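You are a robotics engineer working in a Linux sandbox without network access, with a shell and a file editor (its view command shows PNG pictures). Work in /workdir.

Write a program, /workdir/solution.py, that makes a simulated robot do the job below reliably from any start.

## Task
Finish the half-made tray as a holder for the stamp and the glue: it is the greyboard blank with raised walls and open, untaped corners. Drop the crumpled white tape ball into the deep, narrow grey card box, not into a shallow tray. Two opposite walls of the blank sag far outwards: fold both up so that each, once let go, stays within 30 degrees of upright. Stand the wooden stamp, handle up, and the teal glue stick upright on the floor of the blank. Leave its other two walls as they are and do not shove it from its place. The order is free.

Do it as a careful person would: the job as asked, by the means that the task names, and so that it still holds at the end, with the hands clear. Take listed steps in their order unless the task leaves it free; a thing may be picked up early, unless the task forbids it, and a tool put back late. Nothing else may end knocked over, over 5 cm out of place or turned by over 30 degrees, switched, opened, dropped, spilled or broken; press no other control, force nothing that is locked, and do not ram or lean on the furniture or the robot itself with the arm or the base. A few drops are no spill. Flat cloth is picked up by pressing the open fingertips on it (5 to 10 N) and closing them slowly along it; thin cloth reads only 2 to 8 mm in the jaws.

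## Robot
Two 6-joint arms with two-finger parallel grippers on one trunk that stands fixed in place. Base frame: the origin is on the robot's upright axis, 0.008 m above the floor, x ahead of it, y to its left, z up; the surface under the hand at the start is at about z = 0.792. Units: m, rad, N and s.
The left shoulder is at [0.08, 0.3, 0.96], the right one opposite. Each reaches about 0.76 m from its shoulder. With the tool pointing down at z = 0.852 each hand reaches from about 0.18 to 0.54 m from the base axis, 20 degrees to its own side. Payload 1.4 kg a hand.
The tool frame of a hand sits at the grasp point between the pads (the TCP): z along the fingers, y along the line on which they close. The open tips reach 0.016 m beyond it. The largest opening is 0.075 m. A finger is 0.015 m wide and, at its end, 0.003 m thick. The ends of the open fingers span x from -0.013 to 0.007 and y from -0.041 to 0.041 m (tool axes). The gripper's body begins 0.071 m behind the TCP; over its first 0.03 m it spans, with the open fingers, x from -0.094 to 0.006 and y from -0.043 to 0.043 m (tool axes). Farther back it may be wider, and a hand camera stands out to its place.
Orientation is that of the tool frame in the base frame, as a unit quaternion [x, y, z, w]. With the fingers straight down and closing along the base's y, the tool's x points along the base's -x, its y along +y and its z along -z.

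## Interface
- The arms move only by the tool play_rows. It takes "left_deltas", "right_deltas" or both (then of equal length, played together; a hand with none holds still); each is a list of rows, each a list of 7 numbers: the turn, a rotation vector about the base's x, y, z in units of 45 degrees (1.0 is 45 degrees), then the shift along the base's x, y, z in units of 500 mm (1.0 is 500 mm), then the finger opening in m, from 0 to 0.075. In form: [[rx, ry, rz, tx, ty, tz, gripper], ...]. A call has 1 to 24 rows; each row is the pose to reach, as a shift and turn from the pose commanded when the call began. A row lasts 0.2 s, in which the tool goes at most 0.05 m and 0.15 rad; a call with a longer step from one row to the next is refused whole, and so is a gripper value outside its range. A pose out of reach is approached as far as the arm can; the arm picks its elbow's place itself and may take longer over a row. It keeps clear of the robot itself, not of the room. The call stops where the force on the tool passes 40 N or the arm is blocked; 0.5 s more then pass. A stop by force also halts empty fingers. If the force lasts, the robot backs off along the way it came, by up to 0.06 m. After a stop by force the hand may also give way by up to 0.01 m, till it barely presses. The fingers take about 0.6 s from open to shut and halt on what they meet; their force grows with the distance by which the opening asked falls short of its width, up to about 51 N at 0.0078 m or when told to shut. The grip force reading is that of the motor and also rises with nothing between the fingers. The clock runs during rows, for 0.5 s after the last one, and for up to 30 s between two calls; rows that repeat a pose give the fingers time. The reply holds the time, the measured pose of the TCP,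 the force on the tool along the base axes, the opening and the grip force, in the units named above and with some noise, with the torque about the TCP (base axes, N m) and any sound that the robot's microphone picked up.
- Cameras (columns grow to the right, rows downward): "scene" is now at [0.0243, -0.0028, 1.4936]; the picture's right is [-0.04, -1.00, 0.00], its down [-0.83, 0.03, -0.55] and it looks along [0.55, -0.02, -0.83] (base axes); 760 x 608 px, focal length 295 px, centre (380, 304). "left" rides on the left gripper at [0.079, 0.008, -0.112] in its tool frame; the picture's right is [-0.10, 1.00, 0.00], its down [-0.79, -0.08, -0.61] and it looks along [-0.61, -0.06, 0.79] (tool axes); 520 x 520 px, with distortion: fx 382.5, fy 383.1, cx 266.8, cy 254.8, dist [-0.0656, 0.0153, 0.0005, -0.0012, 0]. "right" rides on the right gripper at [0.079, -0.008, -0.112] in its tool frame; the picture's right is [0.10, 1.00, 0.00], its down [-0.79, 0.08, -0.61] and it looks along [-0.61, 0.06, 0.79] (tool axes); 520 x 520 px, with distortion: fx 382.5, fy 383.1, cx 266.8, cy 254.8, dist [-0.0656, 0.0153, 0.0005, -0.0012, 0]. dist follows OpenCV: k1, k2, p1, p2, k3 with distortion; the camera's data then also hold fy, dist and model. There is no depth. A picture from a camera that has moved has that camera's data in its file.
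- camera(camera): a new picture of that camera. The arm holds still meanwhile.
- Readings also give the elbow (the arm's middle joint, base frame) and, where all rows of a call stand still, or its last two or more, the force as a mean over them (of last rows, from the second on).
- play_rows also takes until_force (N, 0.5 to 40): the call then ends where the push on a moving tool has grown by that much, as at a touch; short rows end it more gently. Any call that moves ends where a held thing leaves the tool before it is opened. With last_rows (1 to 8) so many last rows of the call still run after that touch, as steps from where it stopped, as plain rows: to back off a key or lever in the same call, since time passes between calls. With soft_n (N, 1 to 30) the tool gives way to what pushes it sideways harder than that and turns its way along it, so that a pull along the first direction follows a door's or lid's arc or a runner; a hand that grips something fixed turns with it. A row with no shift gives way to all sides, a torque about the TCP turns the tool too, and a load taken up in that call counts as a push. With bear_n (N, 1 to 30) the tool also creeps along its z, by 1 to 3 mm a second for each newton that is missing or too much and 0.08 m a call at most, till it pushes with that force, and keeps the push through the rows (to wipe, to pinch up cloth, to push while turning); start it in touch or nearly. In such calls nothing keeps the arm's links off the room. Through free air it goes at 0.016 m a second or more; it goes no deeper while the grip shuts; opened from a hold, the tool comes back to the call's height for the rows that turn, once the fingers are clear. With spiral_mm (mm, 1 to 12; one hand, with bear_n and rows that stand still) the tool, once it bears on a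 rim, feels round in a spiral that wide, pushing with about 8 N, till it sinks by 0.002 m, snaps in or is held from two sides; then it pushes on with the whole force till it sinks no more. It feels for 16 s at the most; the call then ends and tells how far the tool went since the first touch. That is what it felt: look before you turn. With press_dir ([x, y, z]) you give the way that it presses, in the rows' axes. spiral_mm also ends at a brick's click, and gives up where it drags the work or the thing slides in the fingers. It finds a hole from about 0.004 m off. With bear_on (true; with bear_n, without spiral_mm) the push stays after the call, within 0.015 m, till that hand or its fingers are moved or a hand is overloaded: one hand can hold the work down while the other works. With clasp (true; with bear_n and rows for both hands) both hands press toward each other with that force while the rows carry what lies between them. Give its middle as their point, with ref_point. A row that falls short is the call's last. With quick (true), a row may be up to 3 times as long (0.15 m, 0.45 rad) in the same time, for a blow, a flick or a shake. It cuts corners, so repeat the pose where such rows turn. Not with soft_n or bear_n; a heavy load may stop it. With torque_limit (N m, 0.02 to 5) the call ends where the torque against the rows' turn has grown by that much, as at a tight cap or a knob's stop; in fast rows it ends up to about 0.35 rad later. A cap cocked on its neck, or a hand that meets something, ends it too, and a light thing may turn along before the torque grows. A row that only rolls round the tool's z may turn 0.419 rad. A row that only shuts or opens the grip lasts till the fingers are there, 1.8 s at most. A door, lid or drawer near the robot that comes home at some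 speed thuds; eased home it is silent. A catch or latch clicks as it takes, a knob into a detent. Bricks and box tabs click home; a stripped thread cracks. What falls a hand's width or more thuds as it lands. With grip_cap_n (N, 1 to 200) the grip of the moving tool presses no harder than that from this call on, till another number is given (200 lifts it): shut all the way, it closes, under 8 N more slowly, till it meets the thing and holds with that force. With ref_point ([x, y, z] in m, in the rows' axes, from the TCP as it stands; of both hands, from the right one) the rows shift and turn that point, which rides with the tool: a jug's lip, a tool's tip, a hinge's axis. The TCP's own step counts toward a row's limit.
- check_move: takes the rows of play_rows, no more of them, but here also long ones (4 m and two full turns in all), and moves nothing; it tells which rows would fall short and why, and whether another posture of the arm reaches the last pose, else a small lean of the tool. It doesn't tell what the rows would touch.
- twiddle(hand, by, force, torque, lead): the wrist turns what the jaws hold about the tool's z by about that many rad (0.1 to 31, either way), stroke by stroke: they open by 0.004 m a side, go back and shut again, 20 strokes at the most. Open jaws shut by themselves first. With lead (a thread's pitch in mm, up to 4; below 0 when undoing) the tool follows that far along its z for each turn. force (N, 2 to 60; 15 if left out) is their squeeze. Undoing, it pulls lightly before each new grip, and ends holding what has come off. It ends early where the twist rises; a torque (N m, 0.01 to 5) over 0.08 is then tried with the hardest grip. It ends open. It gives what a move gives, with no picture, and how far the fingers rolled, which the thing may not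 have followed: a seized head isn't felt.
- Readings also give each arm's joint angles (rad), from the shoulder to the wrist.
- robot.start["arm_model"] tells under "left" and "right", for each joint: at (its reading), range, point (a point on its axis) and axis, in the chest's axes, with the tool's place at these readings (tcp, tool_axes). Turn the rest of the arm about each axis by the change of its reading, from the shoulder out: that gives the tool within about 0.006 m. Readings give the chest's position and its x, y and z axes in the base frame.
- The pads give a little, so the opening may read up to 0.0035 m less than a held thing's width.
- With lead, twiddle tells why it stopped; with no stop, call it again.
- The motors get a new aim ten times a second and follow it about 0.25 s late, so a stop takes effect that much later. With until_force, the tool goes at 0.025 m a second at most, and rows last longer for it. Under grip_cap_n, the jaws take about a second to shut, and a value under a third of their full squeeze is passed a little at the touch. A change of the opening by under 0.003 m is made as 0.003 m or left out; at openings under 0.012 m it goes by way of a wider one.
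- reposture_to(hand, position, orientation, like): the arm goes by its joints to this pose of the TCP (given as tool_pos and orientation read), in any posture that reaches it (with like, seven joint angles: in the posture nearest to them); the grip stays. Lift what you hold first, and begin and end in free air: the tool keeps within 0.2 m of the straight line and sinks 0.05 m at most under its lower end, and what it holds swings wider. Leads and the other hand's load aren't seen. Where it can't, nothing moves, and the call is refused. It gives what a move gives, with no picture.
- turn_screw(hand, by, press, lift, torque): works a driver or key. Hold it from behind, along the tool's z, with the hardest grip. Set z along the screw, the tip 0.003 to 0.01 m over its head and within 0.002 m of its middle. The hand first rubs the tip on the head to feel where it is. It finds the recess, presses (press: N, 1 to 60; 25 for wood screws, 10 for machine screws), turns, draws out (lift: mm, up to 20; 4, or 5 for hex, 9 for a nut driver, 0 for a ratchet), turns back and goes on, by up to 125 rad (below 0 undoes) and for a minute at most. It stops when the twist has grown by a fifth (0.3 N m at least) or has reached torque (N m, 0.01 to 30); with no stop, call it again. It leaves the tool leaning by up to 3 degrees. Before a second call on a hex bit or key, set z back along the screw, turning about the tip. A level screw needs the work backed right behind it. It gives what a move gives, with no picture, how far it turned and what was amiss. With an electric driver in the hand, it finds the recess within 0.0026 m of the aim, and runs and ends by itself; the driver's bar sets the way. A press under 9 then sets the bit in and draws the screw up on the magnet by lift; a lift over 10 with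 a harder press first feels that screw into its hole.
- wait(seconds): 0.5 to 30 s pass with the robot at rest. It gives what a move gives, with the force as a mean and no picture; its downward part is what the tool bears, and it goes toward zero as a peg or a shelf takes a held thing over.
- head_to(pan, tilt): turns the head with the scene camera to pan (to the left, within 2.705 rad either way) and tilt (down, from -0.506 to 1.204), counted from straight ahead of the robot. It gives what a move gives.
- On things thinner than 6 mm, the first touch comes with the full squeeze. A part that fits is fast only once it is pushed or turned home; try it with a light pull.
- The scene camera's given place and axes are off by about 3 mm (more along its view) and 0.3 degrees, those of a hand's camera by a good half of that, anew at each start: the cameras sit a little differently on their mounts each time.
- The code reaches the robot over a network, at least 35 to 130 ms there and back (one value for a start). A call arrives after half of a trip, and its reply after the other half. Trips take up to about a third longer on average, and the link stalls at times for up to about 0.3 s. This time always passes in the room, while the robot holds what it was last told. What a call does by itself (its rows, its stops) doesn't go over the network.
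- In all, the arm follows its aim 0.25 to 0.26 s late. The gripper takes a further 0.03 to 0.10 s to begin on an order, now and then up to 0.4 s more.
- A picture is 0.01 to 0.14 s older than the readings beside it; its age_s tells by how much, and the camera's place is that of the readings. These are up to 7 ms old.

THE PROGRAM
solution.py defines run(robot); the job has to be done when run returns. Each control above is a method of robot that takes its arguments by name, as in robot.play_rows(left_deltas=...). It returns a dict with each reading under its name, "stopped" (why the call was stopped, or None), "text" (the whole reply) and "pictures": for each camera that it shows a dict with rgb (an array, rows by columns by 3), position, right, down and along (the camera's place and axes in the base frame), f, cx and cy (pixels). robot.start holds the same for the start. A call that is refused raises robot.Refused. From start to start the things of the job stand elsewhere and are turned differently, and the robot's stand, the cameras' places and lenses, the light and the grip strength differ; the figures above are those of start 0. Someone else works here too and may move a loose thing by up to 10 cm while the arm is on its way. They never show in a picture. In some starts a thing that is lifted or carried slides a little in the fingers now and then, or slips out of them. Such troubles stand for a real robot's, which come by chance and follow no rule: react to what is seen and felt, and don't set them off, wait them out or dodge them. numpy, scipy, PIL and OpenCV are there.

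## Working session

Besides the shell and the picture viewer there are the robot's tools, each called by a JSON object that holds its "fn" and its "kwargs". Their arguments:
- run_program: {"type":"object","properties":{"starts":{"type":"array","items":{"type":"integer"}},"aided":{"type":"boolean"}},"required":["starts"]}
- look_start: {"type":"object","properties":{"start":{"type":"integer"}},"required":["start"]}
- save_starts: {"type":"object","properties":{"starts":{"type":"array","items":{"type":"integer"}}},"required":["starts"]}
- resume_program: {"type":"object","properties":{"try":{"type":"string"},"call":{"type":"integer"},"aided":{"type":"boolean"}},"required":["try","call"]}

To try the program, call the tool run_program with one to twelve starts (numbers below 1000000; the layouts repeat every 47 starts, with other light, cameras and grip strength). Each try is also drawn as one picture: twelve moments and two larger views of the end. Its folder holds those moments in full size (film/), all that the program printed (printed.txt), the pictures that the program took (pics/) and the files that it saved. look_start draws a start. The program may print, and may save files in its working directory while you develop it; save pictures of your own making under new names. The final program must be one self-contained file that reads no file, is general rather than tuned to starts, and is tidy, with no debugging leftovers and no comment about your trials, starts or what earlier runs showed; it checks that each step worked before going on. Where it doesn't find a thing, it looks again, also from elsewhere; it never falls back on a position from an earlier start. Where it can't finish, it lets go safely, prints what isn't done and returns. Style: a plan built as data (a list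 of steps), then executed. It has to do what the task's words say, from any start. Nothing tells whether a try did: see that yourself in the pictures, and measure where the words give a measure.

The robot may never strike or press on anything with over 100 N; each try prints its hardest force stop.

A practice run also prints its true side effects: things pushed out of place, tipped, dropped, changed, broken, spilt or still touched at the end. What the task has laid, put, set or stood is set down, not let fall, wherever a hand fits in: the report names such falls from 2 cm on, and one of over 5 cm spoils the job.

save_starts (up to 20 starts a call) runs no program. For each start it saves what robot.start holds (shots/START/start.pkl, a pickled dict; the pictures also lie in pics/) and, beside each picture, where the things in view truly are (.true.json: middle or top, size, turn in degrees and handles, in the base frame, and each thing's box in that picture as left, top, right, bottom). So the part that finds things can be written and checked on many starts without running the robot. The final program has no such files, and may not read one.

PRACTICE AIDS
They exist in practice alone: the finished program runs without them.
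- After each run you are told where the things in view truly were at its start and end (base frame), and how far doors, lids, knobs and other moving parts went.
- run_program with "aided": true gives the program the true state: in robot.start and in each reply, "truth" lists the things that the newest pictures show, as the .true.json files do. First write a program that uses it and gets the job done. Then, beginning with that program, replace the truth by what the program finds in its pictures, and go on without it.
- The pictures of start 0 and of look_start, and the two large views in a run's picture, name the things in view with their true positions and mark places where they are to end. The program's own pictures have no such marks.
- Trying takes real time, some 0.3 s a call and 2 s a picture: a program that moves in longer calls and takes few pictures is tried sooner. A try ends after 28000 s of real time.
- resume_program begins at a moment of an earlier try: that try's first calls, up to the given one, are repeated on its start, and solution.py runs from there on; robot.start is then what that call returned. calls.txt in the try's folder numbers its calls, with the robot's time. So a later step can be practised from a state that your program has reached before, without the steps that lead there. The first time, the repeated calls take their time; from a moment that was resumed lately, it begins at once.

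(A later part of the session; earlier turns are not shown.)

{"fn": "run_program", "kwargs": {"starts": [200003,200010,200013,200014,200015,200016,200017,200018,200033,200038]}}

```text
start 200003: the program ran to its end; ended at 203 s after 121 calls; force stops 0; side effects: none; picture: runs/029_start200003/film.png
truly, at the start (base frame, m): crumpled tape ball middle [0.607, -0.108, 0.83], turned -92.0 degrees; deep card box middle [0.682, 0.095, 0.836], turned -164.0 degrees; blank wall middle [0.601, -0.171, 0.818], turned to 39.2 degrees (shut 0.0, open 90.0); blank wall middle [0.611, -0.045, 0.818], turned to 39.2 degrees (shut 0.0, open 90.0); lot stamp middle [0.751, -0.162, 0.843], turned -13.0 degrees; greyboard blank middle [0.606, -0.108, 0.807], turned -94.0 degrees; glue stick middle [0.563, 0.14, 0.854], turned -152.0 degrees; cream card strip middle [0.576, 0.35, 0.808], turned -92.0 degrees; cream card strip middle [0.584, 0.325, 0.806], turned -92.0 degrees; white card strip middle [0.495, 0.465, 0.806], turned -92.0 degrees; blank wall middle [0.551, -0.104, 0.824], turned to 73.1 degrees (shut 0.0, open 90.0); cream card strip middle [0.647, 0.371, 0.806], turned -92.0 degrees; grey card tray middle [0.535, 0.537, 0.824], turned 176.0 degrees; cream card strip middle [0.54, 0.542, 0.809], turned 159.0 degrees; blank wall middle [0.66, -0.112, 0.824], turned to 73.1 degrees (shut 0.0, open 90.0); tape dispenser middle [0.645, -0.555, 0.853], turned -92.0 degrees
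truly, at the end (base frame, m): crumpled tape ball middle [0.7, 0.104, 0.83], turned -99.0 degrees; deep card box middle [0.682, 0.094, 0.836], turned -164.0 degrees; blank wall middle [0.602, -0.16, 0.824], turned to 77.1 degrees (shut 0.0, open 90.0); blank wall middle [0.611, -0.053, 0.824], turned to 75.9 degrees (shut 0.0, open 90.0); lot stamp middle [0.596, -0.133, 0.845], turned -4.0 degrees; greyboard blank middle [0.606, -0.106, 0.807], turned -95.0 degrees; glue stick middle [0.629, -0.09, 0.856], turned -168.0 degrees; grey card tray middle [0.177, -0.658, 0.683], turned 10.0 degrees; white card strip middle [0.495, 0.465, 0.806], turned -92.0 degrees; grey card tray middle [0.535, 0.537, 0.824], turned 176.0 degrees; grey card tray middle [0.225, -0.736, 0.656], turned -101.0 degrees; grey card tray middle [0.193, -0.712, 0.637], turned 44.0 degrees; cream card strip middle [0.54, 0.542, 0.809], turned 159.0 degrees; grey card tray middle [0.044, -0.675, 0.662], turned 25.0 degrees; grey card tray middle [0.103, -0.652, 0.621], turned -56.0 degrees; tape roll middle [0.646, -0.524, 0.878], turned to -0.0 degrees (shut 0.0, open 360.0)
truly, parts that move: blank wall turns from 0 (shut) to 90 (open) degrees: 39.2 at the start, 37.5 to 77.2 on the way, 77.2 at the end; blank wall turns from 0 (shut) to 90 (open) degrees: 39.2 at the start, 38.5 to 39.2 on the way, 38.5 at the end; blank wall turns from 0 (shut) to 90 (open) degrees: 73.1 at the start, 73.1 to 73.5 on the way, 73.5 at the end; blank wall turns from 0 (shut) to 90 (open) degrees: 73.1 at the start, 73.1 to 73.5 on the way, 73.5 at the end; tape roll turns from 0 (shut) to 360 (open) degrees: -0 at the start, -0 to -0 on the way, -0 at the end; blank wall turns from 0 (shut) to 90 (open) degrees: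 0 at the start, 0 to 0 on the way, 0 at the end; blank wall turns from 0 (shut) to 90 (open) degrees: -0.1 at the start, -0.1 to -0.1 on the way, -0.1 at the end; blank wall turns from 0 (shut) to 90 (open) degrees: 0 at the start, 0 to 0 on the way, 0 at the end
Done: the tape ball is in the deep box
Done: the blank's right wall stays up
Done: the blank's left wall stays up
Done: the stamp stands in the blank
Done: the glue stick stands in the blank

start 200010: the program ran to its end; ended at 198 s after 117 calls; force stops 0; side effects: none; picture: runs/029_start200010/film.png
truly, at the start (base frame, m): crumpled tape ball middle [0.601, -0.131, 0.832], turned -93.0 degrees; deep card box middle [0.602, 0.03, 0.838], turned 145.0 degrees; blank wall middle [0.595, -0.194, 0.82], turned to 39.2 degrees (shut 0.0, open 90.0); blank wall middle [0.606, -0.069, 0.82], turned to 39.2 degrees (shut 0.0, open 90.0); lot stamp middle [0.742, -0.169, 0.846], turned 106.0 degrees; greyboard blank middle [0.6, -0.131, 0.809], turned -95.0 degrees; glue stick middle [0.494, 0.036, 0.857], turned 85.0 degrees; white card strip middle [0.497, 0.443, 0.809], turned -93.0 degrees; cream card strip middle [0.576, 0.327, 0.81], turned -93.0 degrees; cream card strip middle [0.584, 0.302, 0.809], turned -93.0 degrees; blank wall middle [0.546, -0.126, 0.826], turned to 73.1 degrees (shut 0.0, open 90.0); grey card tray middle [0.539, 0.515, 0.827], turned 175.0 degrees; cream card strip middle [0.648, 0.347, 0.809], turned -93.0 degrees; cream card strip middle [0.544, 0.519, 0.811], turned 158.0 degrees; blank wall middle [0.655, -0.136, 0.826], turned to 73.1 degrees (shut 0.0, open 90.0); tape roll middle [0.635, -0.547, 0.881], turned to -0.0 degrees (shut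 0.0, open 360.0)
truly, at the end (base frame, m): crumpled tape ball middle [0.608, 0.037, 0.832], turned -85.0 degrees; deep card box middle [0.602, 0.03, 0.838], turned 145.0 degrees; blank wall middle [0.599, -0.181, 0.826], turned to 76.1 degrees (shut 0.0, open 90.0); blank wall middle [0.609, -0.074, 0.826], turned to 75.6 degrees (shut 0.0, open 90.0); lot stamp middle [0.6, -0.148, 0.847], turned 165.0 degrees; greyboard blank middle [0.604, -0.128, 0.809], turned -95.0 degrees; glue stick middle [0.636, -0.105, 0.858], turned 81.0 degrees; white card strip middle [0.497, 0.443, 0.809], turned -93.0 degrees; grey card tray middle [0.163, -0.675, 0.685], turned 9.0 degrees; grey card tray middle [0.539, 0.515, 0.827], turned 175.0 degrees; cream card strip middle [0.544, 0.519, 0.811], turned 158.0 degrees; grey card tray middle [-0.033, -0.612, 0.674], turned -138.0 degrees; grey card tray middle [0.031, -0.69, 0.664], turned 24.0 degrees; grey card strip middle [0.567, 0.613, 0.825], turned -167.0 degrees; grey card tray middle [0.21, -0.754, 0.659], turned -102.0 degrees; white card strip middle [0.568, 0.621, 0.828], turned -173.0 degrees
truly, parts that move: blank wall turns from 0 (shut) to 90 (open) degrees: 39.2 at the start, 38.4 to 39.2 on the way, 38.4 at the end; blank wall turns from 0 (shut) to 90 (open) degrees: 39.2 at the start, 39 to 39.2 on the way, 39 at the end; blank wall turns from 0 (shut) to 90 (open) degrees: 73.1 at the start, 73.1 to 73.2 on the way, 73.2 at the end; blank wall turns from 0 (shut) to 90 (open) degrees: 73.1 at the start, 73.1 to 73.2 on the way, 73.2 at the end; tape roll turns from 0 (shut) to 360 (open) degrees: -0 at the start, -0 to -0 on the way, -0 at the end; blank wall turns from 0 (shut) to 90 (open) degrees: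 0 at the start, 0 to 0 on the way, 0 at the end; blank wall turns from 0 (shut) to 90 (open) degrees: -0.1 at the start, -0.1 to -0.1 on the way, -0.1 at the end; blank wall turns from 0 (shut) to 90 (open) degrees: 0 at the start, 0 to 0 on the way, 0 at the end
Done: the tape ball is in the deep box
Done: the blank's right wall stays up
Done: the blank's left wall stays up
Done: the stamp stands in the blank
Done: the glue stick stands in the blank

start 200013: the program ran to its end; ended at 204 s after 119 calls; force stops 0; side effects: none; picture: runs/029_start200013/film.png
truly, at the start (base frame, m): crumpled tape ball middle [0.611, -0.031, 0.821], turned -91.0 degrees; deep card box middle [0.674, 0.164, 0.827], turned -90.0 degrees; blank wall middle [0.607, -0.093, 0.809], turned to 39.2 degrees (shut 0.0, open 90.0); blank wall middle [0.613, 0.032, 0.809], turned to 39.2 degrees (shut 0.0, open 90.0); lot stamp middle [0.711, -0.097, 0.835], turned -32.0 degrees; greyboard blank middle [0.61, -0.031, 0.798], turned -93.0 degrees; glue stick middle [0.528, 0.235, 0.846], turned -32.0 degrees; cream card strip middle [0.577, 0.402, 0.798], turned -91.0 degrees; white card strip middle [0.485, 0.54, 0.798], turned -91.0 degrees; white card strip middle [0.6, 0.498, 0.798], turned -91.0 degrees; tape roll middle [0.661, -0.445, 0.869], turned to -0.0 degrees (shut 0.0, open 360.0); tape dispenser middle [0.66, -0.477, 0.844], turned -91.0 degrees; blank wall middle [0.555, -0.028, 0.815], turned to 73.1 degrees (shut 0.0, open 90.0); grey card tray middle [0.523, 0.613, 0.815], turned 177.0 degrees; blank wall middle [0.665, -0.034, 0.815], turned to 73.1 degrees (shut 0.0, open 90.0); grey card tray middle [0.798, 0.306, 0.817], turned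 -118.0 degrees
truly, at the end (base frame, m): crumpled tape ball middle [0.681, 0.167, 0.821], turned -67.0 degrees; deep card box middle [0.674, 0.164, 0.827], turned -90.0 degrees; blank wall middle [0.608, -0.081, 0.815], turned to 75.5 degrees (shut 0.0, open 90.0); blank wall middle [0.614, 0.027, 0.815], turned to 76.1 degrees (shut 0.0, open 90.0); lot stamp middle [0.604, -0.053, 0.836], turned -1.0 degrees; greyboard blank middle [0.611, -0.027, 0.798], turned -93.0 degrees; glue stick middle [0.595, -0.007, 0.847], turned -63.0 degrees; grey card tray middle [0.195, -0.591, 0.674], turned 11.0 degrees; grey card tray middle [0.245, -0.668, 0.648], turned -100.0 degrees; white card strip middle [0.485, 0.54, 0.798], turned -91.0 degrees; grey card tray middle [0.236, -0.745, 0.682], turned -140.0 degrees; tape strip end middle [0.66, -0.526, 0.88], turned -91.0 degrees; tape roll middle [0.661, -0.445, 0.869], turned to -0.0 degrees (shut 0.0, open 360.0); tape strip middle [0.659, -0.556, 0.88], turned -91.0 degrees; grey card tray middle [0.118, -0.705, 0.662], turned -161.0 degrees; tape dispenser middle [0.66, -0.477, 0.844], turned -91.0 degrees
truly, parts that move: blank wall turns from 0 (shut) to 90 (open) degrees: 39.2 at the start, 39.2 to 39.2 on the way, 39.2 at the end; blank wall turns from 0 (shut) to 90 (open) degrees: 39.2 at the start, 38.4 to 39.2 on the way, 38.4 at the end; tape roll turns from 0 (shut) to 360 (open) degrees: -0 at the start, -0 to -0 on the way, -0 at the end; blank wall turns from 0 (shut) to 90 (open) degrees: 73.1 at the start, 73.1 to 73.2 on the way, 73.2 at the end; blank wall turns from 0 (shut) to 90 (open) degrees: 73.1 at the start, 73.1 to 73.2 on the way, 73.2 at the end; blank wall turns from 0 (shut) to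 90 (open) degrees: 0 at the start, 0 to 0 on the way, 0 at the end; blank wall turns from 0 (shut) to 90 (open) degrees: 0 at the start, 0 to 0 on the way, 0 at the end; blank wall turns from 0 (shut) to 90 (open) degrees: -0.1 at the start, -0.1 to -0.1 on the way, -0.1 at the end
Done: the tape ball is in the deep box
Done: the blank's right wall stays up
Done: the blank's left wall stays up
Done: the stamp stands in the blank
Done: the glue stick stands in the blank

start 200014: the program ran to its end; ended at 211 s after 120 calls; force stops 0; side effects: none; picture: runs/029_start200014/film.png
truly, at the start (base frame, m): crumpled tape ball middle [0.584, -0.015, 0.823], turned -87.0 degrees; deep card box middle [0.614, 0.186, 0.83], turned -106.0 degrees; blank wall middle [0.584, -0.078, 0.811], turned to 39.2 degrees (shut 0.0, open 90.0); blank wall middle [0.582, 0.048, 0.811], turned to 39.2 degrees (shut 0.0, open 90.0); lot stamp middle [0.673, -0.11, 0.837], turned 4.0 degrees; greyboard blank middle [0.583, -0.015, 0.8], turned -89.0 degrees; glue stick middle [0.617, 0.275, 0.848], turned -123.0 degrees; cream card strip middle [0.512, 0.439, 0.801], turned -87.0 degrees; cream card strip middle [0.582, 0.465, 0.8], turned -87.0 degrees; white card strip middle [0.422, 0.546, 0.8], turned -87.0 degrees; white card strip middle [0.539, 0.512, 0.801], turned -87.0 degrees; tape roll middle [0.66, -0.425, 0.872], turned to -0.0 degrees (shut 0.0, open 360.0); tape dispenser middle [0.661, -0.457, 0.847], turned -87.0 degrees; blank wall middle [0.528, -0.016, 0.817], turned to 73.1 degrees (shut 0.0, open 90.0); grey card tray middle [0.749, 0.333, 0.82], turned -114.0 degrees; blank wall middle [0.638, -0.014, 0.817], turned to 73.1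 degrees (shut 0.0, open 90.0)
truly, at the end (base frame, m): crumpled tape ball middle [0.616, 0.187, 0.823], turned -72.0 degrees; deep card box middle [0.613, 0.186, 0.83], turned -106.0 degrees; blank wall middle [0.586, -0.072, 0.818], turned to 75.3 degrees (shut 0.0, open 90.0); blank wall middle [0.584, 0.036, 0.818], turned to 75.5 degrees (shut 0.0, open 90.0); lot stamp middle [0.58, -0.045, 0.839], turned 1.0 degrees; greyboard blank middle [0.585, -0.018, 0.8], turned -89.0 degrees; glue stick middle [0.566, 0.001, 0.85], turned 122.0 degrees; white card strip middle [0.422, 0.546, 0.8], turned -87.0 degrees; grey card tray middle [0.456, 0.622, 0.818], turned -179.0 degrees; grey card tray middle [0.204, -0.601, 0.676], turned 15.0 degrees; cream card strip middle [0.46, 0.626, 0.802], turned 164.0 degrees; cream card strip middle [0.512, 0.439, 0.801], turned -87.0 degrees; cream card strip middle [0.522, 0.414, 0.8], turned -87.0 degrees; grey card tray middle [0.002, -0.558, 0.666], turned -132.0 degrees; white card strip middle [0.539, 0.512, 0.801], turned -87.0 degrees; grey card tray middle [0.258, -0.674, 0.65], turned -96.0 degrees
truly, parts that move: blank wall turns from 0 (shut) to 90 (open) degrees: 39.2 at the start, 39.1 to 39.2 on the way, 39.1 at the end; blank wall turns from 0 (shut) to 90 (open) degrees: 39.2 at the start, 39.1 to 39.2 on the way, 39.1 at the end; tape roll turns from 0 (shut) to 360 (open) degrees: -0 at the start, -0 to -0 on the way, -0 at the end; blank wall turns from 0 (shut) to 90 (open) degrees: 73.1 at the start, 73.1 to 73.2 on the way, 73.2 at the end; blank wall turns from 0 (shut) to 90 (open) degrees: 73.1 at the start, 73.1 to 73.2 on the way, 73.2 at the end; blank wall turns from 0 (shut) to 90 (open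) degrees: 0 at the start, 0 to 0 on the way, 0 at the end; blank wall turns from 0 (shut) to 90 (open) degrees: 0 at the start, 0 to 0 on the way, 0 at the end; blank wall turns from 0 (shut) to 90 (open) degrees: -0.1 at the start, -0.1 to -0.1 on the way, -0.1 at the end
Done: the tape ball is in the deep box
Done: the blank's right wall stays up
Done: the blank's left wall stays up
Done: the stamp stands in the blank
Done: the glue stick stands in the blank

start 200015: the program ran to its end; ended at 238 s after 139 calls; force stops 0; side effects: none; picture: runs/029_start200015/film.png
truly, at the start (base frame, m): crumpled tape ball middle [0.596, -0.025, 0.831], turned -87.0 degrees; deep card box middle [0.603, 0.218, 0.837], turned -57.0 degrees; blank wall middle [0.596, -0.088, 0.819], turned to 39.2 degrees (shut 0.0, open 90.0); blank wall middle [0.594, 0.038, 0.819], turned to 39.2 degrees (shut 0.0, open 90.0); lot stamp middle [0.606, -0.212, 0.844], turned -109.0 degrees; greyboard blank middle [0.595, -0.025, 0.808], turned -89.0 degrees; glue stick middle [0.529, 0.061, 0.855], turned -117.0 degrees; cream card strip middle [0.535, 0.404, 0.807], turned -87.0 degrees; cream card strip middle [0.525, 0.429, 0.809], turned -87.0 degrees; white card strip middle [0.435, 0.536, 0.807], turned -87.0 degrees; cream card strip middle [0.595, 0.455, 0.807], turned -87.0 degrees; white card strip middle [0.552, 0.501, 0.808], turned -87.0 degrees; tape roll middle [0.672, -0.436, 0.879], turned to -0.0 degrees (shut 0.0, open 360.0); blank wall middle [0.54, -0.026, 0.824], turned to 73.1 degrees (shut 0.0, open 90.0); grey card tray middle [0.469, 0.612, 0.825], turned -179.0 degrees; tape dispenser middle [0.673, -0.468, 0.854], turned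 -87.0 degrees
truly, at the end (base frame, m): crumpled tape ball middle [0.597, 0.219, 0.831], turned -83.0 degrees; deep card box middle [0.603, 0.218, 0.837], turned -57.0 degrees; blank wall middle [0.602, -0.078, 0.825], turned to 75.0 degrees (shut 0.0, open 90.0); blank wall middle [0.599, 0.03, 0.825], turned to 75.5 degrees (shut 0.0, open 90.0); lot stamp middle [0.595, -0.043, 0.846], turned -178.0 degrees; greyboard blank middle [0.6, -0.024, 0.808], turned -88.0 degrees; glue stick middle [0.582, -0.001, 0.857], turned -119.0 degrees; white card strip middle [0.435, 0.536, 0.807], turned -87.0 degrees; grey card tray middle [0.469, 0.612, 0.825], turned -179.0 degrees; grey card tray middle [0.215, -0.61, 0.683], turned 15.0 degrees; cream card strip middle [0.474, 0.617, 0.809], turned 164.0 degrees; grey card tray middle [0.014, -0.567, 0.673], turned -132.0 degrees; grey card tray middle [0.085, -0.639, 0.663], turned 30.0 degrees; cream card strip middle [0.525, 0.429, 0.809], turned -87.0 degrees; grey card tray middle [0.145, -0.728, 0.671], turned -157.0 degrees; grey card tray middle [0.27, -0.684, 0.657], turned -96.0 degrees
truly, parts that move: blank wall turns from 0 (shut) to 90 (open) degrees: 39.2 at the start, 39 to 39.2 on the way, 39 at the end; blank wall turns from 0 (shut) to 90 (open) degrees: 39.2 at the start, 38.6 to 39.2 on the way, 38.6 at the end; tape roll turns from 0 (shut) to 360 (open) degrees: -0 at the start, -0 to -0 on the way, -0 at the end; blank wall turns from 0 (shut) to 90 (open) degrees: 73.1 at the start, 73.1 to 73.4 on the way, 73.4 at the end; blank wall turns from 0 (shut) to 90 (open) degrees: 73.1 at the start, 73.1 to 73.4 on the way, 73.4 at the end; blank wall turns from 0 (shut) to 90 (open) degrees: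 0 at the start, 0 to 0 on the way, 0 at the end; blank wall turns from 0 (shut) to 90 (open) degrees: -0.1 at the start, -0.1 to -0.1 on the way, -0.1 at the end; blank wall turns from 0 (shut) to 90 (open) degrees: 0 at the start, 0 to 0 on the way, 0 at the end
Done: the tape ball is in the deep box
Done: the blank's right wall stays up
Done: the blank's left wall stays up
Done: the stamp stands in the blank
Done: the glue stick stands in the blank

start 200016: the program ran to its end; ended at 194 s after 117 calls; force stops 0; side effects: none; picture: runs/029_start200016/film.png
truly, at the start (base frame, m): crumpled tape ball middle [0.612, 0.016, 0.821], turned -83.0 degrees; deep card box middle [0.628, 0.158, 0.827], turned 106.0 degrees; blank wall middle [0.616, -0.047, 0.809], turned to 39.2 degrees (shut 0.0, open 90.0); blank wall middle [0.606, 0.078, 0.809], turned to 39.2 degrees (shut 0.0, open 90.0); lot stamp middle [0.589, -0.098, 0.834], turned 14.0 degrees; greyboard blank middle [0.611, 0.016, 0.798], turned -85.0 degrees; glue stick middle [0.587, 0.267, 0.845], turned 9.0 degrees; cream card strip middle [0.521, 0.44, 0.797], turned -83.0 degrees; cream card strip middle [0.509, 0.464, 0.799], turned -83.0 degrees; white card strip middle [0.411, 0.564, 0.797], turned -83.0 degrees; cream card strip middle [0.577, 0.495, 0.797], turned -83.0 degrees; white card strip middle [0.531, 0.538, 0.798], turned -83.0 degrees; tape roll middle [0.716, -0.388, 0.869], turned to -0.0 degrees (shut 0.0, open 360.0); blank wall middle [0.556, 0.011, 0.815], turned to 73.1 degrees (shut 0.0, open 90.0); tape dispenser middle [0.72, -0.42, 0.844], turned -83.0 degrees; tape strip end middle [0.725, -0.469, 0.88], turned -83.0 degrees
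truly, at the end (base frame, m): crumpled tape ball middle [0.621, 0.16, 0.821], turned -87.0 degrees; deep card box middle [0.628, 0.158, 0.827], turned 106.0 degrees; blank wall middle [0.618, -0.034, 0.815], turned to 77.2 degrees (shut 0.0, open 90.0); blank wall middle [0.607, 0.073, 0.815], turned to 75.2 degrees (shut 0.0, open 90.0); lot stamp middle [0.609, -0.008, 0.836], turned 6.0 degrees; greyboard blank middle [0.613, 0.019, 0.798], turned -84.0 degrees; glue stick middle [0.59, 0.035, 0.847], turned -7.0 degrees; white card strip middle [0.411, 0.564, 0.797], turned -83.0 degrees; grey card tray middle [0.44, 0.642, 0.815], turned -175.0 degrees; cream card strip middle [0.444, 0.647, 0.8], turned 168.0 degrees; grey card tray middle [0.273, -0.595, 0.674], turned 19.0 degrees; cream card strip middle [0.509, 0.464, 0.799], turned -83.0 degrees; grey card tray middle [0.145, -0.632, 0.653], turned 34.0 degrees; cream card strip middle [0.521, 0.44, 0.797], turned -83.0 degrees; white card strip middle [0.531, 0.538, 0.798], turned -83.0 degrees; grey card tray middle [0.212, -0.717, 0.661], turned -153.0 degrees
truly, parts that move: blank wall turns from 0 (shut) to 90 (open) degrees: 39.2 at the start, 38.8 to 39.2 on the way, 38.8 at the end; blank wall turns from 0 (shut) to 90 (open) degrees: 39.2 at the start, 38.8 to 39.2 on the way, 38.8 at the end; tape roll turns from 0 (shut) to 360 (open) degrees: -0 at the start, -0 to -0 on the way, -0 at the end; blank wall turns from 0 (shut) to 90 (open) degrees: 73.1 at the start, 73.1 to 73.2 on the way, 73.2 at the end; blank wall turns from 0 (shut) to 90 (open) degrees: 73.1 at the start, 73.1 to 73.2 on the way, 73.2 at the end; blank wall turns from 0 (shut) to 90 (open) degrees: 0 at the start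, 0 to 0 on the way, 0 at the end; blank wall turns from 0 (shut) to 90 (open) degrees: -0.1 at the start, -0.1 to -0.1 on the way, -0.1 at the end; blank wall turns from 0 (shut) to 90 (open) degrees: 0 at the start, 0 to 0 on the way, 0 at the end
Done: the tape ball is in the deep box
Done: the blank's right wall stays up
Done: the blank's left wall stays up
Done: the stamp stands in the blank
Done: the glue stick stands in the blank

start 200017: the program ran to its end; ended at 207 s after 122 calls; force stops 0; side effects: none; picture: runs/029_start200017/film.png
truly, at the start (base frame, m): crumpled tape ball middle [0.623, -0.132, 0.824], turned -94.0 degrees; deep card box middle [0.635, 0.007, 0.83], turned -122.0 degrees; blank wall middle [0.616, -0.194, 0.812], turned to 39.2 degrees (shut 0.0, open 90.0); blank wall middle [0.629, -0.07, 0.812], turned to 39.2 degrees (shut 0.0, open 90.0); lot stamp middle [0.61, -0.312, 0.838], turned 140.0 degrees; greyboard blank middle [0.622, -0.132, 0.801], turned -96.0 degrees; glue stick middle [0.557, 0.159, 0.849], turned 152.0 degrees; white card strip middle [0.528, 0.444, 0.801], turned -94.0 degrees; cream card strip middle [0.606, 0.327, 0.802], turned -94.0 degrees; cream card strip middle [0.613, 0.302, 0.801], turned -94.0 degrees; blank wall middle [0.568, -0.126, 0.818], turned to 73.1 degrees (shut 0.0, open 90.0); white card strip middle [0.641, 0.396, 0.801], turned -94.0 degrees; grey card tray middle [0.571, 0.515, 0.818], turned 174.0 degrees; cream card strip middle [0.576, 0.52, 0.803], turned 157.0 degrees; cream card strip middle [0.678, 0.345, 0.801], turned -94.0 degrees; blank wall middle [0.677, -0.138, 0.818], turned to 73.1 degrees (shut 0.0, open 90.0)
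truly, at the end (base frame, m): crumpled tape ball middle [0.65, 0.018, 0.824], turned -89.0 degrees; deep card box middle [0.635, 0.007, 0.83], turned -121.0 degrees; blank wall middle [0.616, -0.182, 0.818], turned to 75.6 degrees (shut 0.0, open 90.0); blank wall middle [0.627, -0.075, 0.818], turned to 77.3 degrees (shut 0.0, open 90.0); lot stamp middle [0.614, -0.155, 0.839], turned 174.0 degrees; greyboard blank middle [0.621, -0.128, 0.801], turned -96.0 degrees; glue stick middle [0.605, -0.101, 0.85], turned 130.0 degrees; grey card tray middle [0.177, -0.669, 0.677], turned 8.0 degrees; grey card tray middle [-0.018, -0.603, 0.666], turned -139.0 degrees; white card strip middle [0.528, 0.444, 0.801], turned -94.0 degrees; grey card tray middle [0.044, -0.682, 0.656], turned 23.0 degrees; grey card tray middle [0.223, -0.748, 0.651], turned -103.0 degrees; grey card tray middle [0.192, -0.723, 0.631], turned 42.0 degrees; grey card tray middle [0.094, -0.778, 0.665], turned -164.0 degrees; grey card tray middle [0.571, 0.515, 0.818], turned 174.0 degrees; cream card strip middle [0.576, 0.52, 0.803], turned 157.0 degrees
truly, parts that move: blank wall turns from 0 (shut) to 90 (open) degrees: 39.2 at the start, 39 to 39.2 on the way, 39 at the end; blank wall turns from 0 (shut) to 90 (open) degrees: 39.2 at the start, 39 to 39.2 on the way, 39 at the end; blank wall turns from 0 (shut) to 90 (open) degrees: 73.1 at the start, 73.1 to 73.2 on the way, 73.2 at the end; blank wall turns from 0 (shut) to 90 (open) degrees: 73.1 at the start, 73.1 to 73.2 on the way, 73.2 at the end; blank wall turns from 0 (shut) to 90 (open) degrees: 0 at the start, 0 to 0 on the way, 0 at the end; blank wall turns from 0 (shut) to 90 (open) degrees: -0.1 at the start, -0.1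 to -0.1 on the way, -0.1 at the end; blank wall turns from 0 (shut) to 90 (open) degrees: 0 at the start, 0 to 0 on the way, 0 at the end; tape roll turns from 0 (shut) to 360 (open) degrees: -0 at the start, -0 to -0 on the way, -0 at the end
Done: the tape ball is in the deep box
Done: the blank's right wall stays up
Done: the blank's left wall stays up
Done: the stamp stands in the blank
Done: the glue stick stands in the blank

start 200018: the program ran to its end; ended at 261 s after 151 calls; force stops 0; side effects: none; picture: runs/029_start200018/film.png
truly, at the start (base frame, m): crumpled tape ball middle [0.58, -0.027, 0.817], turned -84.0 degrees; deep card box middle [0.591, 0.113, 0.823], turned -40.0 degrees; blank wall middle [0.582, -0.09, 0.805], turned to 39.2 degrees (shut 0.0, open 90.0); blank wall middle [0.575, 0.035, 0.805], turned to 39.2 degrees (shut 0.0, open 90.0); lot stamp middle [0.685, -0.097, 0.83], turned -108.0 degrees; greyboard blank middle [0.579, -0.028, 0.794], turned -86.0 degrees; glue stick middle [0.534, 0.209, 0.841], turned -60.0 degrees; cream card strip middle [0.498, 0.398, 0.793], turned -84.0 degrees; cream card strip middle [0.486, 0.422, 0.795], turned -84.0 degrees; cream card strip middle [0.554, 0.452, 0.793], turned -84.0 degrees; white card strip middle [0.391, 0.525, 0.793], turned -84.0 degrees; white card strip middle [0.509, 0.496, 0.794], turned -85.0 degrees; blank wall middle [0.524, -0.031, 0.811], turned to 73.1 degrees (shut 0.0, open 90.0); tape roll middle [0.675, -0.434, 0.865], turned to -0.0 degrees (shut 0.0, open 360.0); grey card tray middle [0.421, 0.602, 0.811], turned -176.0 degrees; tape dispenser middle [0.678, -0.466, 0.84], turned -84.0 degrees
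truly, at the end (base frame, m): crumpled tape ball middle [0.599, 0.118, 0.817], turned -82.0 degrees; deep card box middle [0.591, 0.113, 0.823], turned -40.0 degrees; blank wall middle [0.585, -0.079, 0.811], turned to 75.4 degrees (shut 0.0, open 90.0); blank wall middle [0.576, 0.029, 0.811], turned to 76.6 degrees (shut 0.0, open 90.0); lot stamp middle [0.581, -0.049, 0.832], turned -174.0 degrees; greyboard blank middle [0.581, -0.025, 0.794], turned -85.0 degrees; glue stick middle [0.565, -0.002, 0.843], turned -80.0 degrees; white card strip middle [0.391, 0.525, 0.793], turned -84.0 degrees; grey card tray middle [0.421, 0.602, 0.811], turned -176.0 degrees; cream card strip middle [0.425, 0.607, 0.796], turned 167.0 degrees; grey card tray middle [0.228, -0.631, 0.67], turned 18.0 degrees; grey card strip middle [0.434, 0.703, 0.809], turned -158.0 degrees; white card strip middle [0.434, 0.712, 0.812], turned -165.0 degrees; white card strip middle [0.434, 0.705, 0.803], turned -172.0 degrees; white card strip middle [0.434, 0.714, 0.811], turned -171.0 degrees; white card strip middle [0.434, 0.703, 0.799], turned -172.0 degrees
truly, parts that move: blank wall turns from 0 (shut) to 90 (open) degrees: 39.2 at the start, 38.8 to 39.2 on the way, 38.8 at the end; blank wall turns from 0 (shut) to 90 (open) degrees: 39.2 at the start, 38.3 to 39.2 on the way, 38.3 at the end; blank wall turns from 0 (shut) to 90 (open) degrees: 73.1 at the start, 73.1 to 73.7 on the way, 73.7 at the end; tape roll turns from 0 (shut) to 360 (open) degrees: -0 at the start, -0 to -0 on the way, -0 at the end; blank wall turns from 0 (shut) to 90 (open) degrees: 73.1 at the start, 73.1 to 73.4 on the way, 73.4 at the end; blank wall turns from 0 (shut) to 90 (open) degrees: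 0 at the start, 0 to 0 on the way, 0 at the end; blank wall turns from 0 (shut) to 90 (open) degrees: -0.1 at the start, -0.1 to -0.1 on the way, -0.1 at the end; blank wall turns from 0 (shut) to 90 (open) degrees: 0 at the start, 0 to 0 on the way, 0 at the end
Done: the tape ball is in the deep box
Done: the blank's right wall stays up
Done: the blank's left wall stays up
Done: the stamp stands in the blank
Done: the glue stick stands in the blank

start 200033: the program ran to its end; ended at 197 s after 119 calls; force stops 0; side effects: none; picture: runs/029_start200033/film.png
truly, at the start (base frame, m): crumpled tape ball middle [0.612, -0.089, 0.817], turned -94.0 degrees; deep card box middle [0.648, 0.157, 0.823], turned 157.0 degrees; blank wall middle [0.605, -0.152, 0.805], turned to 39.2 degrees (shut 0.0, open 90.0); blank wall middle [0.617, -0.027, 0.805], turned to 39.2 degrees (shut 0.0, open 90.0); lot stamp middle [0.579, -0.226, 0.83], turned 176.0 degrees; greyboard blank middle [0.611, -0.089, 0.794], turned -96.0 degrees; glue stick middle [0.636, 0.066, 0.841], turned 121.0 degrees; cream card strip middle [0.591, 0.37, 0.795], turned -94.0 degrees; cream card strip middle [0.598, 0.344, 0.794], turned -94.0 degrees; white card strip middle [0.513, 0.486, 0.794], turned -94.0 degrees; blank wall middle [0.556, -0.084, 0.811], turned to 73.1 degrees (shut 0.0, open 90.0); cream card strip middle [0.663, 0.388, 0.794], turned -94.0 degrees; grey card tray middle [0.554, 0.557, 0.811], turned 174.0 degrees; tape roll middle [0.642, -0.506, 0.865], turned to -0.0 degrees (shut 0.0, open 360.0); cream card strip middle [0.56, 0.562, 0.796], turned 157.0 degrees; blank wall middle [0.665, -0.095, 0.811], turned to 73.1 degrees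 (shut 0.0, open 90.0)
truly, at the end (base frame, m): crumpled tape ball middle [0.66, 0.159, 0.817], turned -78.0 degrees; deep card box middle [0.647, 0.157, 0.823], turned 157.0 degrees; blank wall middle [0.608, -0.137, 0.811], turned to 76.2 degrees (shut 0.0, open 90.0); blank wall middle [0.618, -0.031, 0.811], turned to 80.5 degrees (shut 0.0, open 90.0); lot stamp middle [0.606, -0.112, 0.832], turned 175.0 degrees; greyboard blank middle [0.613, -0.083, 0.794], turned -95.0 degrees; glue stick middle [0.596, -0.058, 0.843], turned 115.0 degrees; grey card tray middle [0.17, -0.63, 0.67], turned 8.0 degrees; grey card tray middle [0.216, -0.709, 0.643], turned -102.0 degrees; grey card tray middle [0.185, -0.684, 0.624], turned 43.0 degrees; white card strip middle [0.513, 0.486, 0.794], turned -94.0 degrees; tape roll middle [0.642, -0.506, 0.865], turned to -0.0 degrees (shut 0.0, open 360.0); tape strip end middle [0.637, -0.587, 0.876], turned -94.0 degrees; grey card tray middle [0.204, -0.785, 0.678], turned -142.0 degrees; grey card tray middle [0.088, -0.74, 0.658], turned -163.0 degrees; tape strip middle [0.635, -0.616, 0.876], turned -94.0 degrees
truly, parts that move: blank wall turns from 0 (shut) to 90 (open) degrees: 39.2 at the start, 38.8 to 39.2 on the way, 38.8 at the end; blank wall turns from 0 (shut) to 90 (open) degrees: 39.2 at the start, 38.7 to 39.2 on the way, 38.7 at the end; blank wall turns from 0 (shut) to 90 (open) degrees: 73.1 at the start, 73.1 to 73.4 on the way, 73.4 at the end; tape roll turns from 0 (shut) to 360 (open) degrees: -0 at the start, -0 to -0 on the way, -0 at the end; blank wall turns from 0 (shut) to 90 (open) degrees: 73.1 at the start, 73.1 to 73.4 on the way, 73.4 at the end; blank wall turns from 0 (shut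) to 90 (open) degrees: 0 at the start, 0 to 0 on the way, 0 at the end; blank wall turns from 0 (shut) to 90 (open) degrees: 0 at the start, 0 to 0 on the way, 0 at the end; blank wall turns from 0 (shut) to 90 (open) degrees: -0.1 at the start, -0.1 to -0.1 on the way, -0.1 at the end
Done: the tape ball is in the deep box
Done: the blank's right wall stays up
Done: the blank's left wall stays up
Done: the stamp stands in the blank
Done: the glue stick stands in the blank

start 200038: the program ran to its end; ended at 188 s after 120 calls; force stops 0; side effects: none; picture: runs/029_start200038/film.png
truly, at the start (base frame, m): crumpled tape ball middle [0.609, 0.005, 0.832], turned -89.0 degrees; deep card box middle [0.662, 0.208, 0.839], turned 79.0 degrees; blank wall middle [0.607, -0.057, 0.82], turned to 39.2 degrees (shut 0.0, open 90.0); blank wall middle [0.609, 0.068, 0.82], turned to 39.2 degrees (shut 0.0, open 90.0); lot stamp middle [0.581, -0.162, 0.846], turned -50.0 degrees; greyboard blank middle [0.608, 0.005, 0.809], turned -91.0 degrees; glue stick middle [0.581, 0.301, 0.857], turned -9.0 degrees; cream card strip middle [0.558, 0.436, 0.809], turned -89.0 degrees; cream card strip middle [0.549, 0.461, 0.81], turned -89.0 degrees; white card strip middle [0.461, 0.57, 0.809], turned -89.0 degrees; tape roll middle [0.675, -0.407, 0.881], turned to -0.0 degrees (shut 0.0, open 360.0); cream card strip middle [0.619, 0.485, 0.809], turned -89.0 degrees; white card strip middle [0.577, 0.533, 0.81], turned -89.0 degrees; tape dispenser middle [0.675, -0.439, 0.856], turned -89.0 degrees; tape strip end middle [0.676, -0.488, 0.892], turned -89.0 degrees; blank wall middle [0.553, 0.006, 0.826], turned to 73.1 degrees (shut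 0.0, open 90.0)
truly, at the end (base frame, m): crumpled tape ball middle [0.67, 0.211, 0.832], turned -76.0 degrees; deep card box middle [0.662, 0.208, 0.839], turned 79.0 degrees; blank wall middle [0.609, -0.047, 0.827], turned to 75.8 degrees (shut 0.0, open 90.0); blank wall middle [0.612, 0.061, 0.827], turned to 75.7 degrees (shut 0.0, open 90.0); lot stamp middle [0.607, -0.022, 0.848], turned -1.0 degrees; greyboard blank middle [0.61, 0.007, 0.809], turned -91.0 degrees; glue stick middle [0.588, 0.027, 0.859], turned -33.0 degrees; grey card tray middle [0.214, -0.571, 0.685], turned 13.0 degrees; white card strip middle [0.461, 0.57, 0.809], turned -89.0 degrees; grey card tray middle [0.014, -0.523, 0.675], turned -134.0 degrees; grey card tray middle [0.083, -0.596, 0.665], turned 28.0 degrees; grey card tray middle [0.142, -0.687, 0.673], turned -158.0 degrees; grey card tray middle [0.267, -0.645, 0.659], turned -97.0 degrees; grey card tray middle [0.497, 0.645, 0.827], turned 179.0 degrees; grey card tray middle [0.234, -0.623, 0.64], turned 47.0 degrees; grey card tray middle [0.261, -0.723, 0.694], turned -138.0 degrees
truly, parts that move: blank wall turns from 0 (shut) to 90 (open) degrees: 39.2 at the start, 39 to 39.2 on the way, 39 at the end; blank wall turns from 0 (shut) to 90 (open) degrees: 39.2 at the start, 39 to 39.2 on the way, 39 at the end; tape roll turns from 0 (shut) to 360 (open) degrees: -0 at the start, -0 to -0 on the way, -0 at the end; blank wall turns from 0 (shut) to 90 (open) degrees: 73.1 at the start, 73.1 to 73.2 on the way, 73.2 at the end; blank wall turns from 0 (shut) to 90 (open) degrees: 73.1 at the start, 73.1 to 73.2 on the way, 73.2 at the end; blank wall turns from 0 (shut) to 90 (open) degrees: 0 at the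 start, 0 to 0 on the way, 0 at the end; blank wall turns from 0 (shut) to 90 (open) degrees: 0 at the start, 0 to 0 on the way, 0 at the end; blank wall turns from 0 (shut) to 90 (open) degrees: -0.1 at the start, -0.1 to -0.1 on the way, -0.1 at the end
Done: the tape ball is in the deep box
Done: the blank's right wall stays up
Done: the blank's left wall stays up
Done: the stamp stands in the blank
Done: the glue stick stands in the blank
```

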